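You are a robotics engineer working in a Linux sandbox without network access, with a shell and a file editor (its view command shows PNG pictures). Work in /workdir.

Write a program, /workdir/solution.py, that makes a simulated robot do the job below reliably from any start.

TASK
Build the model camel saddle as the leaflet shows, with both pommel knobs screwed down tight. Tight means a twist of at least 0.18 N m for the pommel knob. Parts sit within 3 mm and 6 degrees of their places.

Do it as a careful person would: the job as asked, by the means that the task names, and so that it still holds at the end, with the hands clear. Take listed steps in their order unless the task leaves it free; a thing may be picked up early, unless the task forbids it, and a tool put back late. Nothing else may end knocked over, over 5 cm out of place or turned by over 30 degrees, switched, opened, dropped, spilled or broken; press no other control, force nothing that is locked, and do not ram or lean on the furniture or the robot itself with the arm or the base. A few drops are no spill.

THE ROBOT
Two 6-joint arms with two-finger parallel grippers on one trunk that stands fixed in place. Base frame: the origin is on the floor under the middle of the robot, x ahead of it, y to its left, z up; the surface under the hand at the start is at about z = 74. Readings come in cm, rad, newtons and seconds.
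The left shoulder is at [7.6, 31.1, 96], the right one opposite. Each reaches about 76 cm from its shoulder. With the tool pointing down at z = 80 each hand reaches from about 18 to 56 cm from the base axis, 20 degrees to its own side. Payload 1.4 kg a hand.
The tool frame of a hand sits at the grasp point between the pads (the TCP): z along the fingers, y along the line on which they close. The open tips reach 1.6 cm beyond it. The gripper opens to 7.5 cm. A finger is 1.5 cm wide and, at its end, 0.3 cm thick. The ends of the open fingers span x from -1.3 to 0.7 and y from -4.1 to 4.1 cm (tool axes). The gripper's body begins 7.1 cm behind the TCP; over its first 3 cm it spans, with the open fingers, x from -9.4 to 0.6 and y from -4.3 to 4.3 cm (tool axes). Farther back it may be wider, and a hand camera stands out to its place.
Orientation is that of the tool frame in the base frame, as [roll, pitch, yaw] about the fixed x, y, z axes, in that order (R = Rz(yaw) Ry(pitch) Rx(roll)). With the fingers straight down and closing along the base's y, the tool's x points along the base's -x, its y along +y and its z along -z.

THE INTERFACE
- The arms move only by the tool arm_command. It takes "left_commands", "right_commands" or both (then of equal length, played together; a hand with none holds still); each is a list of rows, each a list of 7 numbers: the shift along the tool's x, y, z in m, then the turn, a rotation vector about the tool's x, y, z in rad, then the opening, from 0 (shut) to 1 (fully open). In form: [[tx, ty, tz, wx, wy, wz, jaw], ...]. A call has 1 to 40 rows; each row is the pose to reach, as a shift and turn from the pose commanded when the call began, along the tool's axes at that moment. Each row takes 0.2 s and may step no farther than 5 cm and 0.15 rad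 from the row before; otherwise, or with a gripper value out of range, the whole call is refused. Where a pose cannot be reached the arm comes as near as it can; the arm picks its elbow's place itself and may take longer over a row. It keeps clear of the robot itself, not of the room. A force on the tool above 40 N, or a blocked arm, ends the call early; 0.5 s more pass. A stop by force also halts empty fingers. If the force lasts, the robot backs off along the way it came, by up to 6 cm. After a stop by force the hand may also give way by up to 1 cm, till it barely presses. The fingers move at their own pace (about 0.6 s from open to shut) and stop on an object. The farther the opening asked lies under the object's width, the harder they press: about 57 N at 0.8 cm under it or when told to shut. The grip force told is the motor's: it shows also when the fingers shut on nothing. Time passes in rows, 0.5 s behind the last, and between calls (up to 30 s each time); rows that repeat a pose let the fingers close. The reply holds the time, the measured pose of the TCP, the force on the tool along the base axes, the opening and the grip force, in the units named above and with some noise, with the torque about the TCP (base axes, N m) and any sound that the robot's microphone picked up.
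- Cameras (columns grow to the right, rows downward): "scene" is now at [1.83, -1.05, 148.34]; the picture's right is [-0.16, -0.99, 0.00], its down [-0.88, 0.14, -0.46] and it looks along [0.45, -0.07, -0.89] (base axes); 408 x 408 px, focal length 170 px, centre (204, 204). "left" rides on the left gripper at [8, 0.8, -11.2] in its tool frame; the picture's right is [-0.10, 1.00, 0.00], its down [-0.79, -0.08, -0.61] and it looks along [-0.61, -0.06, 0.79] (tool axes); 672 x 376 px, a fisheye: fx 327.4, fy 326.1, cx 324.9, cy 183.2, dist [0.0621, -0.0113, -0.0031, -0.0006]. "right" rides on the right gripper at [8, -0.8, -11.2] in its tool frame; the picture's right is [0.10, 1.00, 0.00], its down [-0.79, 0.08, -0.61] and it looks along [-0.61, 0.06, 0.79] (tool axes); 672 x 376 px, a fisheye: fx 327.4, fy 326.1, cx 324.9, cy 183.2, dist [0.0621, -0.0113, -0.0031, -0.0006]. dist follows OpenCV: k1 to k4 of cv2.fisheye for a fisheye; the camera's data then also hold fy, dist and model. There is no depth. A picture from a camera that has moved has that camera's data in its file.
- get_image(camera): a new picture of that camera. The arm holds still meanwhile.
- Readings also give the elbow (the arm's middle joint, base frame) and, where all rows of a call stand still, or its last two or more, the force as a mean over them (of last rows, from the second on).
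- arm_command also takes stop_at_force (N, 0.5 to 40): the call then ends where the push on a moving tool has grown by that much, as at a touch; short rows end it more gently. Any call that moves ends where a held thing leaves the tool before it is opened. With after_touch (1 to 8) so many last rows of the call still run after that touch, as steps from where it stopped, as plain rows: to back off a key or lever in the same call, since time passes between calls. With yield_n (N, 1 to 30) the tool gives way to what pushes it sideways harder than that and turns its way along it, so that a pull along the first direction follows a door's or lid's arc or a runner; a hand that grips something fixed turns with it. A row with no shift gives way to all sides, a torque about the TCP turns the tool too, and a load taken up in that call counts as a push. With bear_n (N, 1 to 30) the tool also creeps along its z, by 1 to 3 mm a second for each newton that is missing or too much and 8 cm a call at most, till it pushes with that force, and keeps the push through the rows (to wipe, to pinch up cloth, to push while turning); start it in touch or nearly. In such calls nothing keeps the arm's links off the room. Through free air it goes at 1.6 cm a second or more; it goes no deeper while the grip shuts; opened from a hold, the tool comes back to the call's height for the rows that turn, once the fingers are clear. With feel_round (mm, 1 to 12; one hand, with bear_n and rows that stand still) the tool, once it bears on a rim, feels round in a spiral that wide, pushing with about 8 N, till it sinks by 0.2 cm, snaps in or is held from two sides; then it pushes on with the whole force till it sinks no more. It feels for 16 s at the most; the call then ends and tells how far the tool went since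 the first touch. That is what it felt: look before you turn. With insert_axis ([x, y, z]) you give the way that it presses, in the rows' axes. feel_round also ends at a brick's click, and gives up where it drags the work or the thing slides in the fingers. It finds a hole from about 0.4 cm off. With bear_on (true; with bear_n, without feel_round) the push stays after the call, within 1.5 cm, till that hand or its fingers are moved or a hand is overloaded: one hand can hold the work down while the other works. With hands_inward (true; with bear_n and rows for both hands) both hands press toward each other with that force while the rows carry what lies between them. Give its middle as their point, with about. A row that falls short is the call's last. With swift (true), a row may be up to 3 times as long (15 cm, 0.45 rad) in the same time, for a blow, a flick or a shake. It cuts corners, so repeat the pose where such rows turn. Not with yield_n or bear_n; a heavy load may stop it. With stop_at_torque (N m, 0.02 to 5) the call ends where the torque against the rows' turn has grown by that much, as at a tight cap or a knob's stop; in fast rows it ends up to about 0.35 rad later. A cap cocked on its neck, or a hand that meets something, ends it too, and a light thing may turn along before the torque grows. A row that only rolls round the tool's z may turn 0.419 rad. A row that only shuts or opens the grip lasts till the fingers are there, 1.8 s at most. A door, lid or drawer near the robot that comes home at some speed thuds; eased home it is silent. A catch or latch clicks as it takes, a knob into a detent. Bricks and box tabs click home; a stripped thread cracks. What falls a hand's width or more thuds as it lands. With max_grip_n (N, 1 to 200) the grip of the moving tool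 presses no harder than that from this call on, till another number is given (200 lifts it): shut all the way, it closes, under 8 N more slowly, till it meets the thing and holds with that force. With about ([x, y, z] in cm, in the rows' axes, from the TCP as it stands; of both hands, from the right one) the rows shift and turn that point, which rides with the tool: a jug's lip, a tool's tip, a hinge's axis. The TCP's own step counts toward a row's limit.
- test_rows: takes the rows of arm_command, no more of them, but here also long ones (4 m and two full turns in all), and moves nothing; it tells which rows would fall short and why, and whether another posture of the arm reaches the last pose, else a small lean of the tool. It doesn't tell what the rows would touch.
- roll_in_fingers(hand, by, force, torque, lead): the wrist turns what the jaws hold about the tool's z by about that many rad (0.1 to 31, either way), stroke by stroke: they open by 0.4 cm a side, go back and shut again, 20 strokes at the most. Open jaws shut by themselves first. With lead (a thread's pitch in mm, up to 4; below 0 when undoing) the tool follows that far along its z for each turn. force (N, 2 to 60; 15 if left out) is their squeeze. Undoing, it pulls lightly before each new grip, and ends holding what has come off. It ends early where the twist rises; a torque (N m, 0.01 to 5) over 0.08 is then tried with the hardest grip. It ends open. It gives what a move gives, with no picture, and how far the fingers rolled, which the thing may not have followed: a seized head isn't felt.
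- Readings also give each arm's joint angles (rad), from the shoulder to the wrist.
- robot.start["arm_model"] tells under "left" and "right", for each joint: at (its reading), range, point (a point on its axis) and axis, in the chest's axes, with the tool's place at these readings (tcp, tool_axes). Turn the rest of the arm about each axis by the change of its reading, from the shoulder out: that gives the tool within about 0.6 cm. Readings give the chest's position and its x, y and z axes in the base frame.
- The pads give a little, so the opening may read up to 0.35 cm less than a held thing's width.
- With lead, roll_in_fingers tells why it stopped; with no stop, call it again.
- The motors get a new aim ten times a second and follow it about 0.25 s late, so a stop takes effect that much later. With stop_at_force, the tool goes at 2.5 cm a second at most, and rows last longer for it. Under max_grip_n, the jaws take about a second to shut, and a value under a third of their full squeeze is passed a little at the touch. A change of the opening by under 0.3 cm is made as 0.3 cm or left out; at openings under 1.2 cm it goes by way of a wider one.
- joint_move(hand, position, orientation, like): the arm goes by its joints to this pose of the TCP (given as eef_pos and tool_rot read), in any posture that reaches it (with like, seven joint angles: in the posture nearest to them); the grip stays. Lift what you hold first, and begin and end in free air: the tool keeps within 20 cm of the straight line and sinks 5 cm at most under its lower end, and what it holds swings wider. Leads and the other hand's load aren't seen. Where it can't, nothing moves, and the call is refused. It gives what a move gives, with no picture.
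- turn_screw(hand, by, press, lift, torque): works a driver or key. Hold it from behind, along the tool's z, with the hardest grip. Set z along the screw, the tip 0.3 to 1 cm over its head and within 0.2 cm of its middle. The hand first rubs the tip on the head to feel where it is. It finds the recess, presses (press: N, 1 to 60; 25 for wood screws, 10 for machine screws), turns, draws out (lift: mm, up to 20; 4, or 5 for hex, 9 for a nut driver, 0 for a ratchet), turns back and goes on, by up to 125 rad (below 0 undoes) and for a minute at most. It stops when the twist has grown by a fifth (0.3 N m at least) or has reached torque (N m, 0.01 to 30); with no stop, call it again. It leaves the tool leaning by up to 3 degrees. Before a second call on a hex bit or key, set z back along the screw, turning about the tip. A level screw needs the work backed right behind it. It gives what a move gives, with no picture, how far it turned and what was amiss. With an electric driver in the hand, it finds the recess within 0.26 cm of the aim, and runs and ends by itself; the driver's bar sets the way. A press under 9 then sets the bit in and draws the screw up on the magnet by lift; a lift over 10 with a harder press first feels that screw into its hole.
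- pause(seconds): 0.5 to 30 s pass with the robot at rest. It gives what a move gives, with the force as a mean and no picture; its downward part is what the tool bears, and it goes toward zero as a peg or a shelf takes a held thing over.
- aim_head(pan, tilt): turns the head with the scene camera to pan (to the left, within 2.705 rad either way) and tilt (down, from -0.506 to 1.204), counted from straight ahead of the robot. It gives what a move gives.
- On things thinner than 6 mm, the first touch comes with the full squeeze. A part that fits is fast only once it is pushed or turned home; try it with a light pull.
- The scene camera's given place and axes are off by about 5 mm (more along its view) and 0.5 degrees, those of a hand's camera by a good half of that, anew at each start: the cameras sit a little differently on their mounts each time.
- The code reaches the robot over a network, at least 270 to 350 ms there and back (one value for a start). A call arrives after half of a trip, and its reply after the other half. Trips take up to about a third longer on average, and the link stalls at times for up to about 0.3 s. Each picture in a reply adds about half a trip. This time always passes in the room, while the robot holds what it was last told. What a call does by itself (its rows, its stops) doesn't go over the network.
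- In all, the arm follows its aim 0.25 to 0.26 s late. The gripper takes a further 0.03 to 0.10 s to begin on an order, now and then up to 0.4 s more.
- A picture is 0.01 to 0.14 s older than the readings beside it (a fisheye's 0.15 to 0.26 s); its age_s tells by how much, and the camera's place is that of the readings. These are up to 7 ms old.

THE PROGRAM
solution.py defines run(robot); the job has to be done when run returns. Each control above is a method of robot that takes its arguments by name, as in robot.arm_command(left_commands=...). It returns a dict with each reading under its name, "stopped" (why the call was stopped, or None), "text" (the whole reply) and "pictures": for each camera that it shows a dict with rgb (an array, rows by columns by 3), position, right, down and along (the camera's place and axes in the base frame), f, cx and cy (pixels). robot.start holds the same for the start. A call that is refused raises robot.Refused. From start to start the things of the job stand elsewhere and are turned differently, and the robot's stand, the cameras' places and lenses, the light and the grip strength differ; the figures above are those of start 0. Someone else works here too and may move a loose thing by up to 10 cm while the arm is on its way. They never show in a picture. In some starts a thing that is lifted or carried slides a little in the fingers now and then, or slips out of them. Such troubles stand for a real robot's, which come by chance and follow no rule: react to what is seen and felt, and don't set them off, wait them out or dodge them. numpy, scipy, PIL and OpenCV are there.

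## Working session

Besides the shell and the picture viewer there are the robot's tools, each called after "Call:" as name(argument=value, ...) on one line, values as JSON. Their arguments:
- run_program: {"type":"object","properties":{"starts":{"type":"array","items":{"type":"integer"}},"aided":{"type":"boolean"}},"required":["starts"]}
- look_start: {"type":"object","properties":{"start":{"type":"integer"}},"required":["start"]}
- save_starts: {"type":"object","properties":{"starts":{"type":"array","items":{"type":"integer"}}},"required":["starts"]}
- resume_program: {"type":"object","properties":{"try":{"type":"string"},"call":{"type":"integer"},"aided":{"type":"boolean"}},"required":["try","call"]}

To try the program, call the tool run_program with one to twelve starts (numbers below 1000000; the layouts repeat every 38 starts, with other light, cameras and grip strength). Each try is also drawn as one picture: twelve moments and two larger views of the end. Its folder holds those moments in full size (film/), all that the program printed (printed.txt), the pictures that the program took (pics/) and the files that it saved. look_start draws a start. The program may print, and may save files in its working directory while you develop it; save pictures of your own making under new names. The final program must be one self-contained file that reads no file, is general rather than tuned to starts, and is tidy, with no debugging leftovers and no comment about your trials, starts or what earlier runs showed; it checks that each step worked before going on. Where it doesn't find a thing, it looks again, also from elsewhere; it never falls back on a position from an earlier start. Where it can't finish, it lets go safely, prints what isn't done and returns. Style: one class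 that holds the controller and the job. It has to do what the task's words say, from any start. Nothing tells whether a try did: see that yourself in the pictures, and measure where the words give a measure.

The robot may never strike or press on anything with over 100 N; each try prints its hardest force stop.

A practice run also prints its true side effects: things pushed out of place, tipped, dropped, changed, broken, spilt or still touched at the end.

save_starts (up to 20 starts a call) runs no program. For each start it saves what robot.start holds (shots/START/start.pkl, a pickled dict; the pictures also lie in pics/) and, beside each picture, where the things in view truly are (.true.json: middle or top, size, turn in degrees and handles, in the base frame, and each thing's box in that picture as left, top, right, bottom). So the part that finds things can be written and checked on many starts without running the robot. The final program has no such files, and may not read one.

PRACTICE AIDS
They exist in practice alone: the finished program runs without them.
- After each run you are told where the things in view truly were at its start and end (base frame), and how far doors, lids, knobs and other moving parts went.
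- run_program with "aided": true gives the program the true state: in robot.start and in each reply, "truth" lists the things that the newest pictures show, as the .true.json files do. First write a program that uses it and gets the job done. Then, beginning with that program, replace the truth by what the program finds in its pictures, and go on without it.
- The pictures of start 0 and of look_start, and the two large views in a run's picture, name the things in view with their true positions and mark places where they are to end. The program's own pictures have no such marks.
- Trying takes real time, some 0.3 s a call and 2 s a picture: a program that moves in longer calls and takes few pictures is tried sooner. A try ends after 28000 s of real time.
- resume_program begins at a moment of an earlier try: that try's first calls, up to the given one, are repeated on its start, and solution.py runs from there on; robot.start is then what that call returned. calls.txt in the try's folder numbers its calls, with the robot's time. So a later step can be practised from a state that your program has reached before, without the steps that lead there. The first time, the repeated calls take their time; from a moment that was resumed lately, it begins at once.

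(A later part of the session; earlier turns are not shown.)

View /workdir/tmp/a.png

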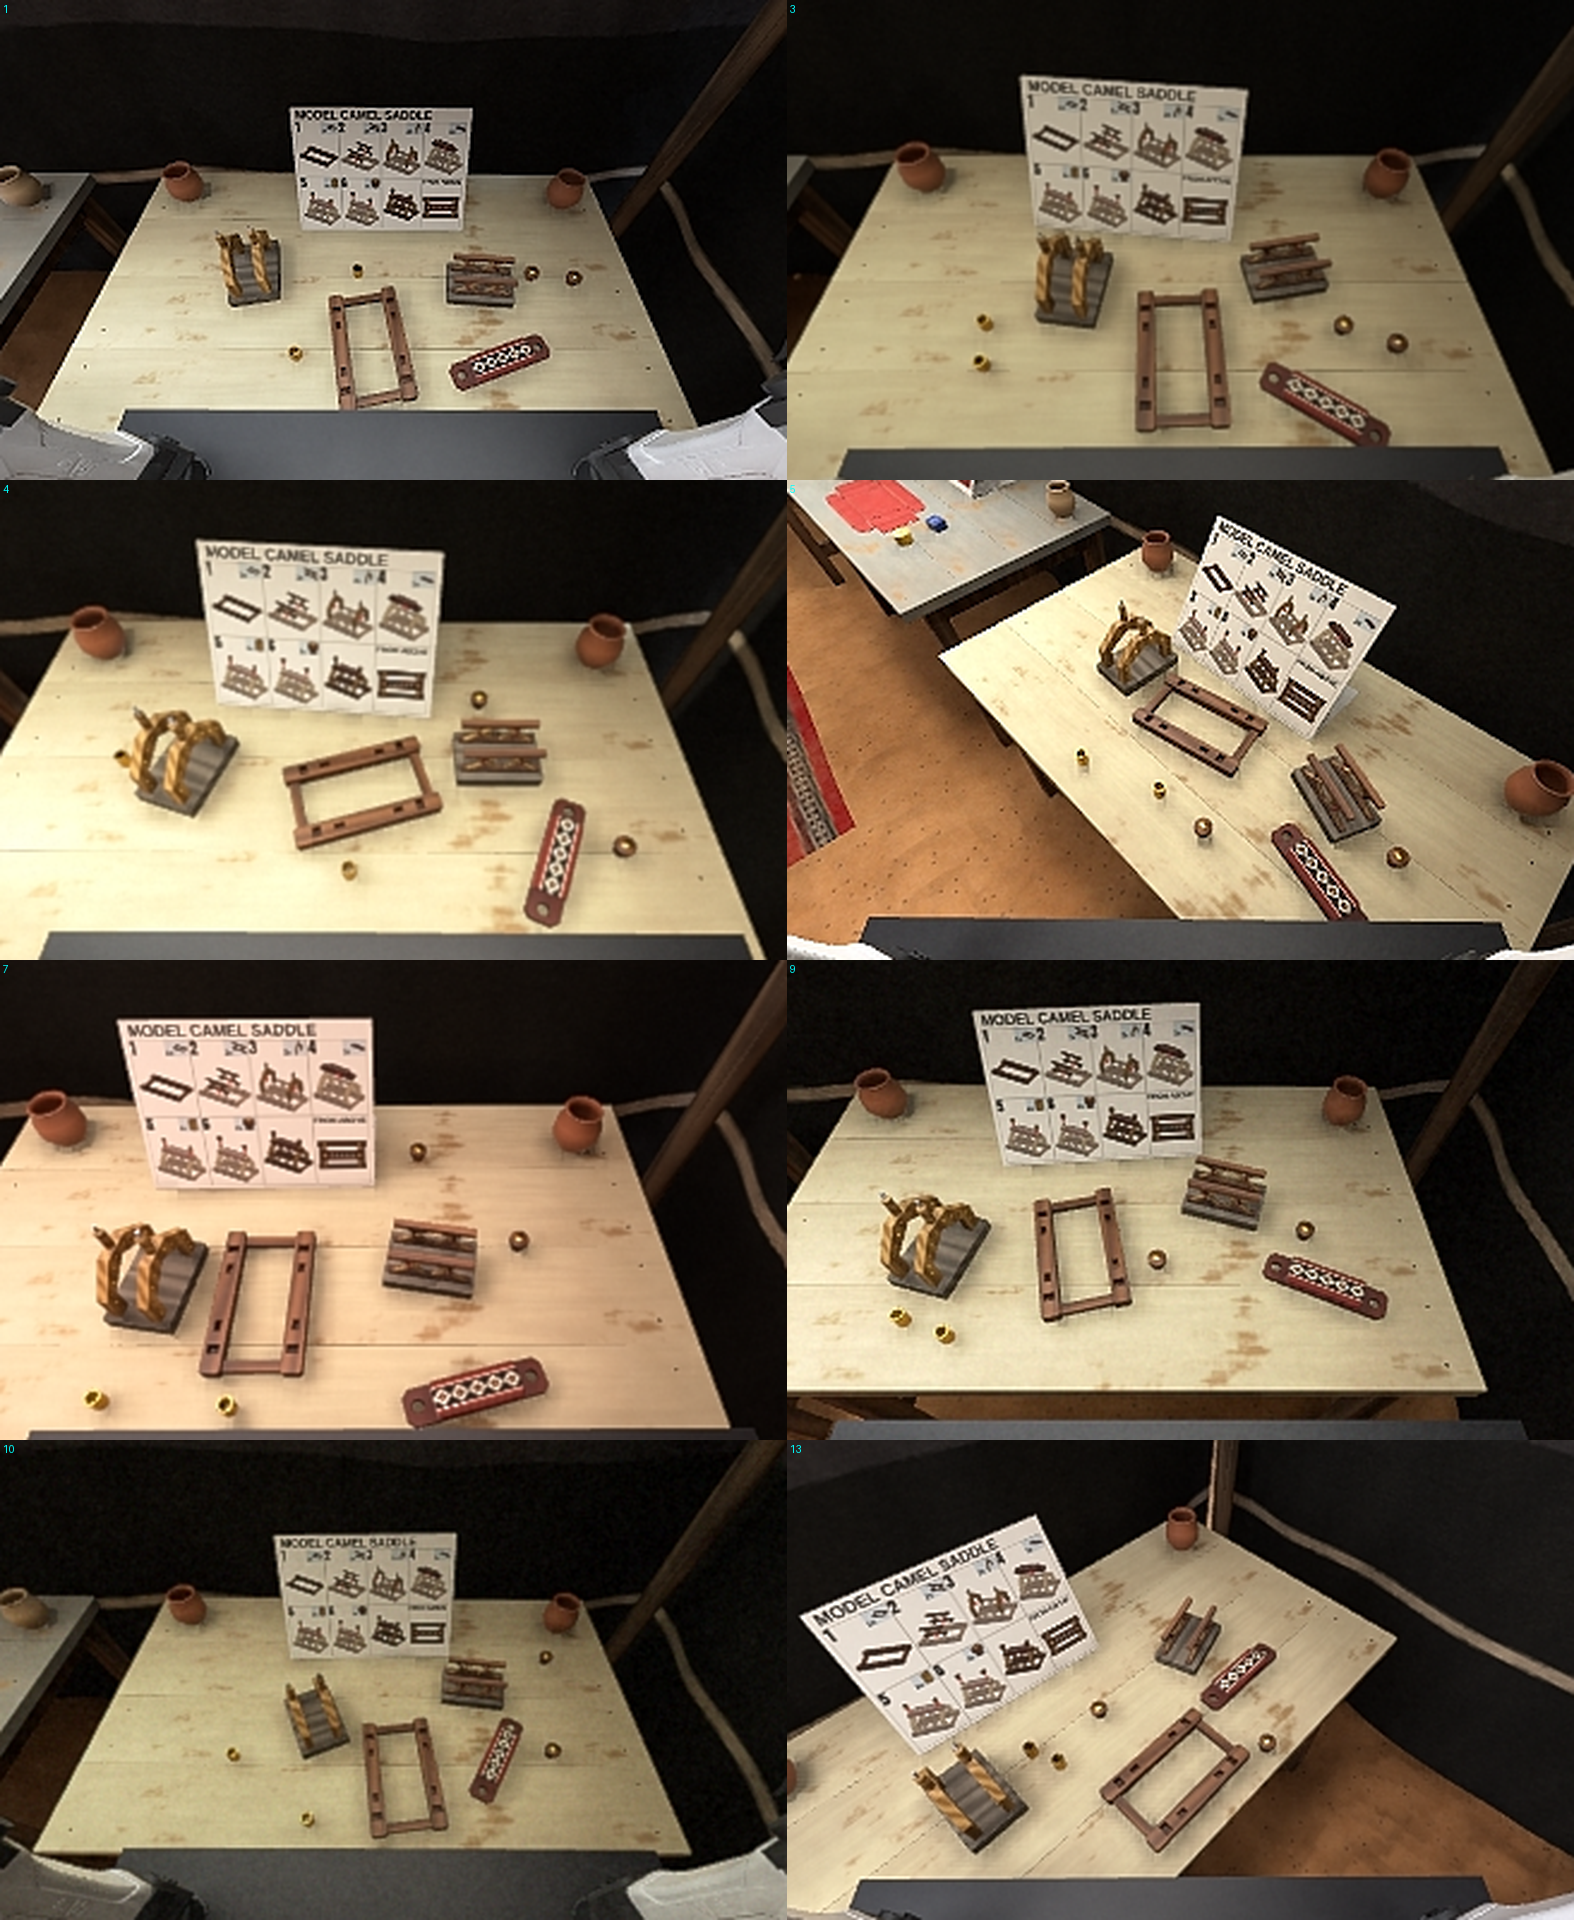

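```bash
cd /workdir && wc -l src/*.py tmp/*.py && cat src/1_geo.py src/2_parts.py
```

```text
  204 src/1_geo.py
   78 src/2_parts.py
  115 src/3_arm.py
  121 src/4_cam.py
   98 src/5_fit.py
  527 src/7_job.py
    7 tmp/aid.py
   15 tmp/aided.py
   39 tmp/ba.py
   72 tmp/base.py
   71 tmp/base2.py
    4 tmp/build.py
   20 tmp/cams.py
   35 tmp/col.py
   20 tmp/data.py
   69 tmp/dev.py
   77 tmp/devjob.py
   50 tmp/fing.py
   63 tmp/job.py
   22 tmp/kfit.py
   20 tmp/kin.py
   40 tmp/models0.py
    1 tmp/params.py
   13 tmp/sheet.py
    5 tmp/t.py
   13 tmp/tab.py
 1799 total
"""Builds the model camel saddle: lattices, arches, seat, collars and knobs on the frame.

Lengths are in cm, angles in rad, poses are 4 x 4 matrices in the base frame.
"""
from types import SimpleNamespace as Record

import cv2
import numpy as np
from scipy.spatial import ConvexHull
from scipy.spatial.transform import Rotation

# ---------------------------------------------------------------- poses

UP = np.array([0.0, 0.0, 1.0])
DOWN = np.diag([-1.0, 1.0, -1.0])
inv = np.linalg.inv
norm = np.linalg.norm
rad = np.radians


def turn(vector):
    return cv2.Rodrigues(np.asarray(vector, float))[0]


def turn_vector(R):
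    return Rotation.from_matrix(R).as_rotvec()


def rx(angle):
    return turn([angle, 0, 0])


def ry(angle):
    return turn([0, angle, 0])


def rz(angle):
    return turn([0, 0, angle])


def pose(p=(0, 0, 0), R=np.eye(3)):
    T = np.eye(4)
    T[:3, :3], T[:3, 3] = R, p
    return T


def twist(v):
    """The pose reached by shifting and turning at once."""
    return pose(turn(v[3:] / 2) @ v[:3], turn(v[3:]))


def untwist(T):
    return np.r_[T[:3, 3], turn_vector(T[:3, :3])]


def apply(T, points):
    return np.asarray(points, float) @ T[:3, :3].T + T[:3, 3]


def raised(T, dz):
    return pose([0, 0, dz]) @ T


def between(A, B, share):
    return pose(A[:3, 3] + share * (B[:3, 3] - A[:3, 3]),
                A[:3, :3] @ turn(share * turn_vector(A[:3, :3].T @ B[:3, :3])))


def gap(A, B):
    """The distance and the angle between two poses."""
    step = untwist(inv(A) @ B)
    return norm(step[:3]), norm(step[3:])


def heading(T):
    return np.arctan2(T[1, 0], T[0, 0])


def wrap(angle, period=2 * np.pi):
    return (angle + period / 2) % period - period / 2


def unit(v):
    return v / np.maximum(norm(v, axis=-1, keepdims=True), 1e-12)


# ---------------------------------------------------------------- shapes


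def solid(points, sharp=rad(55)):
    """A convex solid; its edges carry the normals of their faces and a mark if they are sharp."""
    points = np.asarray(points, float)
    hull = ConvexHull(points)
    normals = hull.equations[:, :3]
    edges = []
    for i, neighbours in enumerate(hull.neighbors):
        for k, j in enumerate(neighbours):
            if j > i and normals[i] @ normals[j] < 0.9999:
                a, b = points[np.delete(hull.simplices[i], k)]
                edges.append((a, b, normals[i], normals[j], int(normals[i] @ normals[j] < np.cos(sharp))))
    corners = points[hull.vertices]
    middle = (corners.min(0) + corners.max(0)) / 2
    return Record(planes=np.unique(hull.equations.round(5), axis=0), edges=edges, corners=corners,
                  middle=middle, radius=norm(corners - middle, axis=1).max())


def box(middle, size, bevel=0.0):
    signs = np.array([[x, y, z] for x in (-1, 1) for y in (-1, 1) for z in (-1, 1)])
    half = np.array(size) / 2
    if not bevel:
        return solid(middle + signs * half)
    steps = np.vstack([np.eye(3), unit(1 - np.eye(3))])
    return solid(np.vstack([middle + signs * (half - bevel + bevel * step) for step in steps]))


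def ring(radius, z, middle=(0, 0), sides=20):
    angles = np.arange(sides) * 2 * np.pi / sides
    return np.c_[middle[0] + radius * np.cos(angles), middle[1] + radius * np.sin(angles), np.full(sides, z)]


def lathe(profile, sharp=rad(55)):
    return solid(np.vstack([ring(radius, z) for radius, z in profile]), sharp)


def rod(a, b, radius):
    a, b = np.array(a, float), np.array(b, float)
    across = np.linalg.svd((b - a)[None])[2][1:]
    rim = ring(radius, 0, sides=8)[:, :2] @ across
    return solid(np.vstack([a + rim, b + rim]), np.pi)


def rim_of_hole(loop):
    """The edges round a dark opening in an upward face; the loop runs anticlockwise."""
    loop = np.asarray(loop, float)
    return [(a, b, UP, unit(np.cross(UP, b - a)), 2) for a, b in zip(loop, np.roll(loop, -1, 0))]


def rectangle(x, y, z, length, width):
    return [(x + i * length / 2, y + j * width / 2, z) for i, j in ((-1, -1), (1, -1), (1, 1), (-1, 1))]


def depth_in(piece, points):
    """How far the points lie inside the solid; outside it, minus their distance or less."""
    return -(points @ piece.planes[:, :3].T + piece.planes[:, 3]).max(-1)


def cloud_of(solids, spacing):
    """Points on the surfaces of the solids."""
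    points = []
    for piece in solids:
        axes = [np.linspace(a, b, int((b - a) / spacing) + 2)
                for a, b in zip(piece.corners.min(0), piece.corners.max(0))]
        grid = np.stack(np.meshgrid(*axes), -1).reshape(-1, 3)
        depth = depth_in(piece, grid)
        points += [np.linspace(a, b, int(norm(b - a) / spacing) + 2) for a, b, *_ in piece.edges]
        points.append(grid[(depth > -0.05) & (depth < 0.7 * spacing)])
    points = np.vstack(points)
    return points[np.unique(np.rint(points / (0.6 * spacing)), axis=0, return_index=True)[1]]


def shape(solids, holes=(), hidden=(), spacing=0.3):
    """A rigid shape with points along its outer edges. Hidden solids only block the view and the way."""
    rows = []
    for a, b, n1, n2, kind in [edge for piece in solids for edge in piece.edges] + list(holes):
        length = norm(b - a)
        count = max(1, int(round(length / spacing)))
        if length > 0.12:
            for t in (np.arange(count) + 0.5) / count:
                rows.append(np.r_[a + t * (b - a), (b - a) / length, n1, n2, kind, length / count])
    rows = np.array(rows)
    P, N1, N2 = rows[:, :3], rows[:, 6:9], rows[:, 9:12]
    keep = np.ones(len(rows), bool)
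    for piece in solids:
        for n, m in ((N1, N2), (N2, N1)):
            inward = unit(m - n * (m * n).sum(1, keepdims=True))
            keep &= (depth_in(piece, P + 0.02 * n - 0.01 * inward) < 0.005) | (rows[:, 12] == 2)
    rows = rows[keep]
    solids = list(solids) + list(hidden)
    return Record(solids=solids, P=rows[:, :3], along=rows[:, 3:6], N1=rows[:, 6:9], N2=rows[:, 9:12],
                  kind=rows[:, 12].astype(int), length=rows[:, 13], cloud=cloud_of(solids, 2.5 * spacing),
                  hull=solid(np.vstack([piece.corners for piece in solids])))


def first_hit(eye, points, bodies):
    """Where the rays from the eye first meet one of the (shape, pose) bodies; 1 is at the points."""
    hit = np.full(len(points), np.inf)
    for form, T in bodies:
        back = inv(T)
        origin = apply(back, eye)
        rays = apply(back, points) - origin
        units = unit(rays)
        for piece in form.solids:
            to = piece.middle - origin
            near = np.flatnonzero(to @ to - np.maximum(units @ to, 0) ** 2 < piece.radius ** 2)
            if len(near):
                slope = rays[near] @ piece.planes[:, :3].T
                slope[np.abs(slope) < 1e-9] = 1e-9
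                t = -(piece.planes[:, :3] @ origin + piece.planes[:, 3]) / slope
                enter = np.where(slope < 0, t, 0).max(1)
                leave = np.where(slope > 0, t, np.inf).min(1)
                hit[near] = np.minimum(hit[near], np.where(enter < leave, enter, np.inf))
    return hit


# ---------------------------------------------------------------- the things

TABLE = 74.0
BOTH = (-1, 1)


def frame_shape():
    rails = [box([0, 6 * s, 1.2], [25, 3.36, 2.4], 0.35) for s in BOTH]
    bars = [box([10.97 * s, 0, 0.75], [1.84, 10, 1.36], 0.15) for s in BOTH]
    mortises = [edge for i in BOTH for j in BOTH for x, length, width in ((8.8, 1.44, 1.89), (5.0, 1.73, 1.06))
                for edge in rim_of_hole(rectangle(i * x, j * 6.0, 2.4, length, width))]
    return shape(rails + bars, mortises)


def lattice_shape():
    bars = [box([0, 0, 6.64], [13.5, 1.29, 1.1]), box([0, 0, 1.89], [13.5, 1.3, 0.78])]
    sticks = [rod([3.04 * s - 2.38 * t, 0, 2.31], [3.04 * s + 2.38 * t, 0, 6.11], 0.31) for s in BOTH for t in BOTH]
    return shape(bars + sticks, hidden=[box([5 * s, 0, 0.75], [1.6, 0.9, 1.5]) for s in BOTH])


def arch_shape():
    outlines = ([(4.84, 1.5), (7.16, 1.5), (7.16, 6.73), (4.84, 6.46), (4.84, 5.96)],
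                [(4.84, 5.96), (7.16, 6.73), (2.6, 11.28), (0, 11.28), (0, 9.0)])
    legs = [solid([(0.865 * t, s * y, z) for y, z in outline for t in BOTH]) for outline in outlines for s in BOTH]
    post = [lathe([(0.78, 11.2), (0.78, 15.0)]), lathe([(0.3, 14.9), (0.3, 16.35), (0.18, 16.55)])]
    return shape(legs + post, hidden=[box([0, 6 * s, 0.75], [1.3, 1.75, 1.5]) for s in BOTH])


def seat_shape():
    half = [(10.78, 0), (10.78, 1.69), (9.78, 2.69), (8.8, 2.69), (7.8, 2.69), (6.8, 2.69), (6.8, 0)]
    outer = half + [(x, -y) for x, y in half[5:0:-1]]
    inner = ring(0.93, 0, (8.8, 0), 12)[:, :2]
    ends = [solid([(s * x, y, z) for x, y in (outer[k - 1], outer[k], inner[k - 1], inner[k]) for z in (0, 1.02)])
            for k in range(12) for s in BOTH]
    return shape(ends + [box([0, 0, 0.51], [13.6, 5.38, 1.02]), box([0, 0, 1.65], [13.03, 5.13, 2], 0.45)])


def grasps(spots, pitches, yaw=0, best=0):
    """(cost, tool pose in the thing's axes) for each spot (x, y, z, cost) and forward pitch in degrees."""
    return [(spot[3] + abs(pitch - best) / 40, pose(spot[:3], rz(rad(yaw)) @ ry(-rad(pitch)) @ DOWN))
            for spot in spots for pitch in pitches]


def kind(name, form, turns=2, holds=(), width=0.0, entry=0.0, clear=0.0):
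    """`turns`: poses that look alike; `entry`: the depth of its fit; `clear`: the rise that frees it."""
    return Record(name=name, form=form, grasps=sorted(holds, key=lambda hold: hold[0]), width=width, entry=entry,
                  clear=clear, round=turns > 2,
                  turns=np.array([pose(R=rz(2 * np.pi * i / turns)) for i in range(turns)]))


FRAME = kind("frame", frame_shape(), width=3.2, clear=1.5,
             holds=grasps([(x, 6 * s, 2.0, abs(x) / 8) for x in (0, -3, 3, -6) for s in BOTH], (0, 20, 35, 50)))
LATTICE = kind("side lattice", lattice_shape(), width=1.22, entry=1.5, clear=1.5,
               holds=grasps([(x, 0, 6.6, abs(x) / 5) for x in (0, -2, -3.5, -5, 2)], (0, 10, 20, 30, 40, 50, 60),
                            best=10))
ARCH = kind("arch", arch_shape(), width=1.74, entry=1.5, clear=1.5,
            holds=grasps([(0, -3.5, 9.5, 0), (0, -2, 10.3, 0.3), (0, -5.2, 7.6, 0.6)], (0, 15, 25, 35, 45, 55),
                         yaw=90, best=15))
SEAT = kind("seat", seat_shape(), width=5.3, entry=3.75, clear=5.3,
            holds=grasps([(x, 0, 1.95, abs(x) / 5) for x in (0, -2, -4, 2)], (0, 10, 20, 30, 40, 50), best=5))
COLLAR = kind("collar", shape([lathe([(1.14, 0), (1.14, 2.95)])], rim_of_hole(ring(0.92, 2.95, sides=16))),
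              turns=16, width=2.25, entry=2.7, clear=4.2, holds=grasps([(0, 0, 2.3, 0)], (0, 15, 30, 45, 55)))
KNOB = kind("knob", shape([lathe([(1.13, 0), (1.13, 1.63)]),
                           lathe([(1.55, 1.53), (1.67, 1.8), (1.67, 2.76), (0.99, 3.14)], rad(80))]),
            turns=16, width=3.3, entry=1.2, clear=1.2, holds=grasps([(0, 0, 2.3, 0)], (0, 15, 30, 45, 55, 62)))
ARCH_RACK = kind("arch rack", shape([box([0, 0, 1.32], [11, 15.92, 2.64], 0.16)]))
LATTICE_RACK = kind("lattice rack", shape([box([0, 0, 1.28], [14.92, 9.9, 2.56])]))
LEAFLET = kind("leaflet", shape([solid([(21 * s, y, z) for s in BOTH
                                        for y, z in ((-9.6, 0), (9.6, 0), (2, 26.5), (3, 26.5))])], spacing=0.7), 1)

# Where parts stand in the axes of what carries them.
IN_RACK = {ARCH_RACK.name: (ARCH, [pose([3.2 * s, 0, 1.1]) for s in BOTH]),
           LATTICE_RACK.name: (LATTICE, [pose([0, 3.0 * s, 1.1]) for s in BOTH])}
STEPS = [(LATTICE, [pose([0, 6 * s, 0.9]) for s in BOTH]),
         (ARCH, [pose([8.8 * s, 0, 0.9]) for s in BOTH]),
         (SEAT, [pose([0, 0, 12.2])]),
         (COLLAR, [pose([8.8 * s, 0, 13.2]) for s in BOTH]),
         (KNOB, [pose([8.8 * s, 0, 16.2]) for s in BOTH])]
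```

```bash
cd /workdir && cat src/3_arm.py src/4_cam.py src/5_fit.py
```

```text
# ---------------------------------------------------------------- the arm

UPPER_ARM, FOREARM, CRANK, WRIST = 26.4, np.hypot(24.5, 6), np.arctan2(6, 24.5), 7.4
HAND = np.array([4.4, 0, 16.63])
LOWEST = np.array([-2.5, -1.536, 0.035, -1.536, -1.536, -2.059])
HIGHEST = np.array([2.5, 2.059, 3.054, 1.536, 1.536, 2.059])
FULL_OPENING = 7.5


def shoulder_of(side):
    return np.array([6.0, 30.0 * side, 96.0])


def links_of(side, joints):
    """The elbow, the two wrist joints and the tool's axes."""
    swing, lift, bend, nod, tilt, roll = joints
    angles = np.array([lift, lift + bend - CRANK, lift + bend + nod])
    lengths = np.array([UPPER_ARM, FOREARM, WRIST])
    out, up = 2 + np.cumsum(lengths * np.sin(angles)), np.cumsum(lengths * np.cos(angles))
    points = shoulder_of(side) + np.array([out * np.cos(swing), out * np.sin(swing), up]).T
    return points, rz(swing) @ ry(angles[2] - np.pi) @ rx(tilt) @ rz(roll) @ DOWN


def tool_of(side, joints):
    points, R = links_of(side, joints)
    return pose(points[2] + R @ HAND, R)


def joints_of(side, T):
    """Joint angles for one or many tool poses; the elbow is straight where a pose is too far."""
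    x, y, z = np.moveaxis(T[..., :3, 3] - T[..., :3, :3] @ HAND - shoulder_of(side), -1, 0)
    swing = np.arctan2(y, x)
    c, s = np.cos(swing)[..., None], np.sin(swing)[..., None]
    first, second, third = np.moveaxis(T[..., :3, :3] @ DOWN, -2, 0)
    first, second = c * first + s * second, c * second - s * first
    lean = np.arctan2(first[..., 2], third[..., 2])
    out, up = np.hypot(x, y) - 2 + WRIST * np.sin(lean), z + WRIST * np.cos(lean)
    elbow = np.arccos(np.clip((out ** 2 + up ** 2 - UPPER_ARM ** 2 - FOREARM ** 2) / (2 * UPPER_ARM * FOREARM), -1, 1))
    lift = np.arctan2(out, up) - np.arctan2(FOREARM * np.sin(elbow), UPPER_ARM + FOREARM * np.cos(elbow))
    return np.stack([swing, lift, elbow + CRANK, lean + np.pi - lift - elbow - CRANK,
                     -np.arcsin(np.clip(second[..., 2], -1, 1)), np.arctan2(second[..., 0], second[..., 1])], -1)


def slack(joints):
    """How far the joints are from their limits and the elbow from being stretched."""
    return np.minimum(np.minimum(joints - LOWEST, HIGHEST - joints).min(-1), joints[..., 2] - CRANK - 0.35)


def finger_shape():
    """One finger, its pad at y = 0."""
    levels = [[(x, y, z) for x in (front, back) for y in (0, thickness)] for z, front, back, thickness in
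              ((1.53, 0.63, -0.61, 0.26), (-1.39, 0.82, -2.71, 0.63), (-5.0, 0.88, -5.02, 2.07))]
    form = shape([solid(levels[0] + levels[1], np.pi), solid(levels[1] + levels[2], np.pi)],
                 hidden=[box([-4.25, 1.3, -6.05], [10.3, 2.6, 2.1])], spacing=0.15)
    form.length[form.P[:, 2] < -4.3] = 0
    return form


FINGER = finger_shape()
PALM = box([-4.2, 0, -8.6], [10.8, 9.0, 3.2])
HAND_BODY = [PALM, box([-4.4, 0, -16], [7.4, 7.4, 12]),
             solid([(x, 2.3 * s, z) for s in BOTH
                    for x, z in ((10.6, -14), (10, -11.3), (7.2, -9.4), (-1, -10), (-1, -17))])]
BEAM = cloud_of([box([9, 0, 85], [12.6, 92, 9.4])], 2.5)


def finger_poses(width):
    return [pose([0, s * width / 2, 0], np.diag([1, s, 1])) for s in BOTH]


def hand_solids(width, load=()):
    """The planes and corners of the hand's solids in the tool's axes; `load` lists the held (shape, pose)."""
    parts = [(piece, T) for piece in FINGER.solids for T in finger_poses(width)]
    parts += [(piece, np.eye(4)) for piece in HAND_BODY] + [(form.hull, T) for form, T in load]
    corners = [apply(T, piece.corners) for piece, T in parts]
    return Record(planes=[piece.planes @ inv(T) for piece, T in parts], corners=np.vstack(corners),
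                  boxes=[(points.min(0), points.max(0)) for points in corners])


def clearance(side, joints, hand, cloud, enough):
    """The arm's distance from the cloud and from the table, up to `enough`."""
    links, R = links_of(side, joints)
    tip = links[2] + R @ HAND
    room = min(enough, (hand.corners @ R[2]).min() + tip[2] - TABLE + 0.3)
    local = (cloud - tip) @ R
    local = local[((local > hand.corners.min(0) - room) & (local < hand.corners.max(0) + room)).all(1)]
    for planes, (low, high) in zip(hand.planes, hand.boxes):
        near = local[((local > low - room) & (local < high + room)).all(1)]
        if len(near):
            room = min(room, (near @ planes[:, :3].T + planes[:, 3]).max(1).min())
    high = cloud[cloud[:, 2] > links[:, 2].min() - 5 - room]
    for a, b, radius in ((links[0], links[1], 5.0), (links[1], links[2], 4.2)):
        if len(high):
            along = np.clip((high - a) @ (b - a) / ((b - a) @ (b - a)), 0, 1)
            room = min(room, norm(high - a - along[:, None] * (b - a), axis=1).min() - radius)
    return room


def arm_cloud(side, joints, hand):
    """Points on an arm and its hand, for the other arm to keep away from."""
    links, R = links_of(side, joints)
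    spine = np.vstack([np.linspace(links[0], links[1], 9), links[2]])
    skin = (spine[:, None] + 4.5 * np.vstack([np.eye(3), -np.eye(3)])).reshape(-1, 3)
    return np.vstack([skin] + [apply(tool_of(side, joints), np.stack(np.meshgrid(*np.linspace(low, high, 4).T), -1))
                               .reshape(-1, 3) for low, high in hand.boxes])


def joint_path(side, corners, step, turn_step):
    """Joint angles along the straight ways between the corners, in steps of limited length and turn."""
    path = []
    for a, b in zip(corners, corners[1:]):
        poses = [tool_of(side, joints) for joints in np.linspace(a, b, 6)]
        gaps = np.array([gap(A, B) for A, B in zip(poses, poses[1:])]).max(0) * 5
        path += list(np.linspace(a, b, int(max(gaps[0] / step, gaps[1] / turn_step)) + 2)[1:])
    return path
# ---------------------------------------------------------------- pictures

GREY = np.float32([0.25, 0.3, 0.45])


def make_view(picture):
    """A picture with its lens and its stated camera pose."""
    axes = np.array([picture["right"], picture["down"], picture["along"]], float).T
    rgb = np.ascontiguousarray(picture["rgb"])
    focal = np.array([picture["f"], picture.get("fy", picture["f"])], float)
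    bend = np.array(picture["dist"], float) if picture.get("model") == "fisheye" else None
    return Record(rgb=rgb, colours=rgb.astype(np.float32), focal=focal, bend=bend,
                  centre=np.array([picture["cx"], picture["cy"]], float), size=np.array(rgb.shape[1::-1]),
                  T=pose(picture["position"], Rotation.from_matrix(axes).as_matrix()), blind=None)


def bent(angle, k):
    a2 = angle * angle
    return angle * (1 + a2 * (k[0] + a2 * (k[1] + a2 * (k[2] + a2 * k[3]))))


def project(view, points):
    """Pixels of points given in the camera's axes."""
    if view.bend is None:
        return points[..., :2] / np.maximum(points[..., 2:], 1e-3) * view.focal + view.centre
    r = np.maximum(norm(points[..., :2], axis=-1, keepdims=True), 1e-9)
    angle = np.minimum(np.arctan2(r, points[..., 2:]), 1.3)
    return points[..., :2] / r * bent(angle, view.bend) * view.focal + view.centre


def rays_of(view, pixels):
    """Unit rays, in the camera's axes, through the pixels."""
    xy = (np.asarray(pixels, float) - view.centre) / view.focal
    if view.bend is None:
        return unit(np.concatenate([xy, np.ones_like(xy[..., :1])], -1))
    r = np.maximum(norm(xy, axis=-1, keepdims=True), 1e-9)
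    table = np.linspace(0, 1.3, 400)
    angle = np.interp(r, bent(table, view.bend), table)
    return np.concatenate([xy / r * np.sin(angle), np.cos(angle)], -1)


def usable(view, pixels, border=3):
    inside = ((pixels > border) & (pixels < view.size - 1 - border)).all(-1)
    if view.blind is not None:
        at = np.clip(np.rint(pixels), 0, view.size - 1).astype(int)
        inside &= ~view.blind[at[..., 1], at[..., 0]]
    return inside


def lookup(image, pixels):
    pixels = pixels.astype(np.float32)
    flat = pixels.reshape(len(pixels), -1, 2)
    values = cv2.remap(image, flat, None, cv2.INTER_LINEAR, borderMode=cv2.BORDER_REPLICATE)
    return values.reshape(pixels.shape[:-1] + image.shape[2:])


def visible_edges(view, form, T, others=(), most=500):
    """The edge points of a shape that the view shows.

    `out` points away from the shape or its hole; `sign` is 1 where that side has to be the brighter one.
    """
    eye = view.T[:3, 3]
    to_eye = unit(apply(inv(T), eye) - form.P)
    f1, f2 = (form.N1 * to_eye).sum(1), (form.N2 * to_eye).sum(1)
    outline = (f1 > 0) != (f2 > 0)
    index = np.flatnonzero(outline | (form.kind > 0) & (f1 > 0.08) & (f2 > 0.08) | (form.kind == 2) & (f1 > 0.08))
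    to_camera = inv(view.T) @ T
    pixels = project(view, apply(to_camera, form.P[index]))
    index = index[usable(view, pixels)]
    index = index[np.linspace(0, len(index), min(len(index), 2 * most), endpoint=False).astype(int)]
    out = unit(np.cross(form.along[index], to_eye[index]))
    out *= np.sign((out * (form.N1[index] + form.N2[index])).sum(1, keepdims=True) + 1e-9)
    hole = form.kind[index] == 2
    out[hole] = -form.N2[index][hole]
    bodies = [(form, T), *others]
    lifted = form.P[index] + 0.03 * unit(form.N1[index] + form.N2[index]) + 0.03 * out * outline[index, None]
    hit = first_hit(eye, apply(T, lifted), bodies)
    seen = hit > 0.998
    index, out, hole, hit = index[seen], out[seen], hole[seen], hit[seen]
    sign = (hole | outline[index] & np.isinf(hit)).astype(float)
    P = form.P[index]
    pixels = project(view, apply(to_camera, P))
    step = (project(view, apply(to_camera, P + 0.01 * form.along[index])) - pixels) * 100
    normal = unit(step[:, ::-1] * [1, -1])
    side = ((project(view, apply(to_camera, P + 0.01 * out)) - pixels) * normal).sum(1, keepdims=True)
    weight = np.clip(norm(step, axis=1) * form.length[index] / 4, 0, 1)
    weight *= np.where(sign > 0, 1.0, np.where(outline[index], 0.7, 0.4))
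    return Record(index=index, P=P, pixels=pixels, normal=normal * np.sign(side + 1e-12), sign=sign, weight=weight)


def edge_candidates(view, edges, reach):
    """Up to four steps of colour along each edge point's normal: their offsets and strengths (0 to 1)."""
    offsets = np.arange(-reach - 1.5, reach + 2)
    across = edges.normal[:, None, None] * offsets[None, :, None, None]
    along = (edges.normal[:, ::-1] * [1, -1])[:, None, None] * np.array([-1.5, 0, 1.5])[None, None, :, None]
    profile = lookup(view.colours, edges.pixels[:, None, None] + across + along).mean(2)
    change = np.diff(profile, axis=1)
    steep = norm(change, axis=2)
    steep *= (edges.sign[:, None] == 0) | (change @ GREY > 0)
    contrast = norm(np.diff(np.log(profile + 25), axis=1), axis=2)[:, 1:-1] / np.sqrt(3)
    left, mid, right = steep[:, :-2], steep[:, 1:-1], steep[:, 2:]
    peak = np.where((mid >= left) & (mid > right), contrast, 0)
    place = offsets[1:-2] + 0.5 + 0.5 * (right - left) / np.maximum(2 * mid - left - right, 1e-6)
    best = np.argsort(-peak, axis=1)[:, :4]
    place, peak = np.take_along_axis(place, best, 1), np.take_along_axis(peak, best, 1)
    place[peak == 0] = 0
    peak *= usable(view, edges.pixels[:, None] + edges.normal[:, None] * place[..., None])
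    return place, peak ** 2 / (peak ** 2 + 0.07 ** 2)




def hidden_by_hand(view, mount, width):
    """The pixels of a hand camera that the fingers and the palm cover."""
    mask = np.zeros(view.rgb.shape[:2], np.uint8)
    parts = [(piece, T) for piece in FINGER.solids for T in finger_poses(width)]
    parts += [(box([-4, 0, -7.9], [11.2, width + 3.6, 1.4]), np.eye(4)), (box([-4, 0, -9.2], [10, 7, 2.8]), np.eye(4))]
    for piece, T in parts:
        points = np.vstack([np.linspace(a, b, 6) for a, b, *_ in piece.edges])
        cv2.fillConvexPoly(mask, cv2.convexHull(np.int32(project(view, apply(inv(mount) @ T, points)))), 1)
    return cv2.dilate(mask, np.ones((7, 7), np.uint8)) > 0
def freedom(*sigmas):
    """Columns that span a body's possible shifts and turns, in its own axes, one sigma each."""
    return np.diag(sigmas)[:, np.array(sigmas) > 0]


def adjoint(T):
    """Carries a small shift and turn from the axes of T to the axes that T is given in."""
    R, p = T[:3, :3], T[:3, 3]
    return np.block([[R, np.cross(p, R.T).T], [np.zeros((3, 3)), R]])


def fit_edges(view, movers, camera, others=(), reaches=(8, 4, 2)):
    """Moves bodies and camera till the bodies' edges lie on those in the picture.

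    A mover is (shape, pose, span). A span, like `camera`, turns the common state (one sigma a unit)
    into a shift and turn in the body's own axes. Returns the state, its covariance, the poses,
    the amount of edge in view and the share of it that was found, in all and in the worst direction.
    """
    spans = [mover[2] for mover in movers] + [camera]
    origins = [mover[1] for mover in movers] + [view.T]
    state = np.zeros(camera.shape[1])
    view = Record(**vars(view))

    def placed():
        return [T @ twist(span @ state) for T, span in zip(origins, spans)]

    for reach in reaches:
        *poses, view.T = placed()
        bodies = [(mover[0], T) for mover, T in zip(movers, poses)]
        found = {}
        for i, (form, T) in enumerate(bodies):
            edges = visible_edges(view, form, T, bodies[:i] + bodies[i + 1:] + list(others))
            if len(edges.P):
                found[i] = (edges, *edge_candidates(view, edges, reach))
        for width in np.geomspace(reach * 0.6, max(reach * 0.25, 0.7), 4):
            *poses, view.T = placed()
            H, g = np.eye(len(state)), -state
            hits, amounts = np.zeros((2, 2)), np.zeros((2, 2))
            for i, (edges, place, strength) in found.items():
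                to_camera = inv(view.T) @ poses[i]
                X = apply(to_camera, edges.P)
                pixels = project(view, X)
                slope = ((project(view, X + 0.01 * np.eye(3)[:, None]) - pixels) * edges.normal).sum(-1).T * 100
                miss = place - ((pixels - edges.pixels) * edges.normal).sum(1, keepdims=True)
                belief = strength * np.exp(-0.5 * (miss / width) ** 2)
                weight = belief / (belief.sum(1, keepdims=True) + 0.15) * edges.weight[:, None] / (2 * width) ** 2
                own = slope @ to_camera[:3, :3]
                J = np.c_[own, np.cross(edges.P, own)] @ spans[i] - np.c_[slope, np.cross(X, slope)] @ camera
                H += J.T @ (J * weight.sum(1, keepdims=True))
                g = g + J.T @ (weight * miss).sum(1)
                facing = edges.normal * np.sqrt(edges.weight)[:, None]
                amounts += facing.T @ facing
                hits += facing.T @ (facing * (strength * np.exp(-0.5 * miss ** 2)).max(1, keepdims=True))
            state += np.linalg.solve(H, g)
    *poses, eye = placed()
    amounts += 1e-6 * np.eye(2)
    return Record(state=state, spread=inv(H), cost=state @ state, poses=poses, camera=eye, amount=amounts.trace(),
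                  share=hits.trace() / amounts.trace(), worst=np.linalg.eigvals(inv(amounts) @ hits).real.min())


def fit_one(view, form, T, span, others=(), reaches=(8, 4, 2)):
    """Fits one body while the camera stays."""
    return fit_edges(view, [(form, T, span)], 0 * span, others, reaches)


def scan_edges(view, bodies, shifts, blur, others=()):
    """For each shift of the bodies, how well their outline runs along steps of brightness in the picture."""
    seen = [visible_edges(view, *body, bodies[:i] + bodies[i + 1:] + list(others), most=60)
            for i, body in enumerate(bodies)]
    points = np.vstack([apply(T, edges.P) for (_, T), edges in zip(bodies, seen)])
    normal, sign, weight = (np.concatenate([getattr(edges, name) for edges in seen])
                            for name in ("normal", "sign", "weight"))
    if not weight.any():
        return np.zeros(len(shifts))
    grey = cv2.GaussianBlur(np.log(view.colours @ GREY + 25), (0, 0), blur)
    slopes = np.dstack(np.gradient(grey)[::-1]) * 2.5 * np.hypot(blur, 0.8)
    pixels = project(view, apply(inv(view.T), points + shifts[:, None]))
    step = (lookup(slopes, pixels) * normal).sum(-1)
    step = np.where(sign > 0, step, 0.6 * np.abs(step))
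    return np.where(usable(view, pixels), step / (np.abs(step) + 0.25), 0.15) @ weight / weight.sum()


def search_edges(view, bodies, span, turns=(0.0,), others=(), keep=3):
    """The likeliest motions of the bodies within a level shift of `span` and the turns about the first one."""
    middle = bodies[0][1][:3, 3]
    per_pixel = norm(view.T[:3, 3] - middle) / view.focal[0]
    step = max(span / 10, 1.2 * per_pixel)
    line = np.arange(-int(span / step), int(span / step) + 1) * step
    shifts = np.array([[x, y, 0] for x in line for y in line])
    spins = [pose(middle, rz(angle)) @ pose(-middle) for angle in turns]
    scores = np.array([scan_edges(view, [(form, spin @ T) for form, T in bodies], shifts, 0.6 * step / per_pixel, others)
                       for spin in spins])
    best = []
    for _ in range(keep):
        i, j = np.unravel_index(scores.argmax(), scores.shape)
        best.append(pose(shifts[j]) @ spins[i])
        scores[max(i - 1, 0):i + 2, norm(shifts - shifts[j], axis=1) < 2.5 * step] = -np.inf
    return best
```

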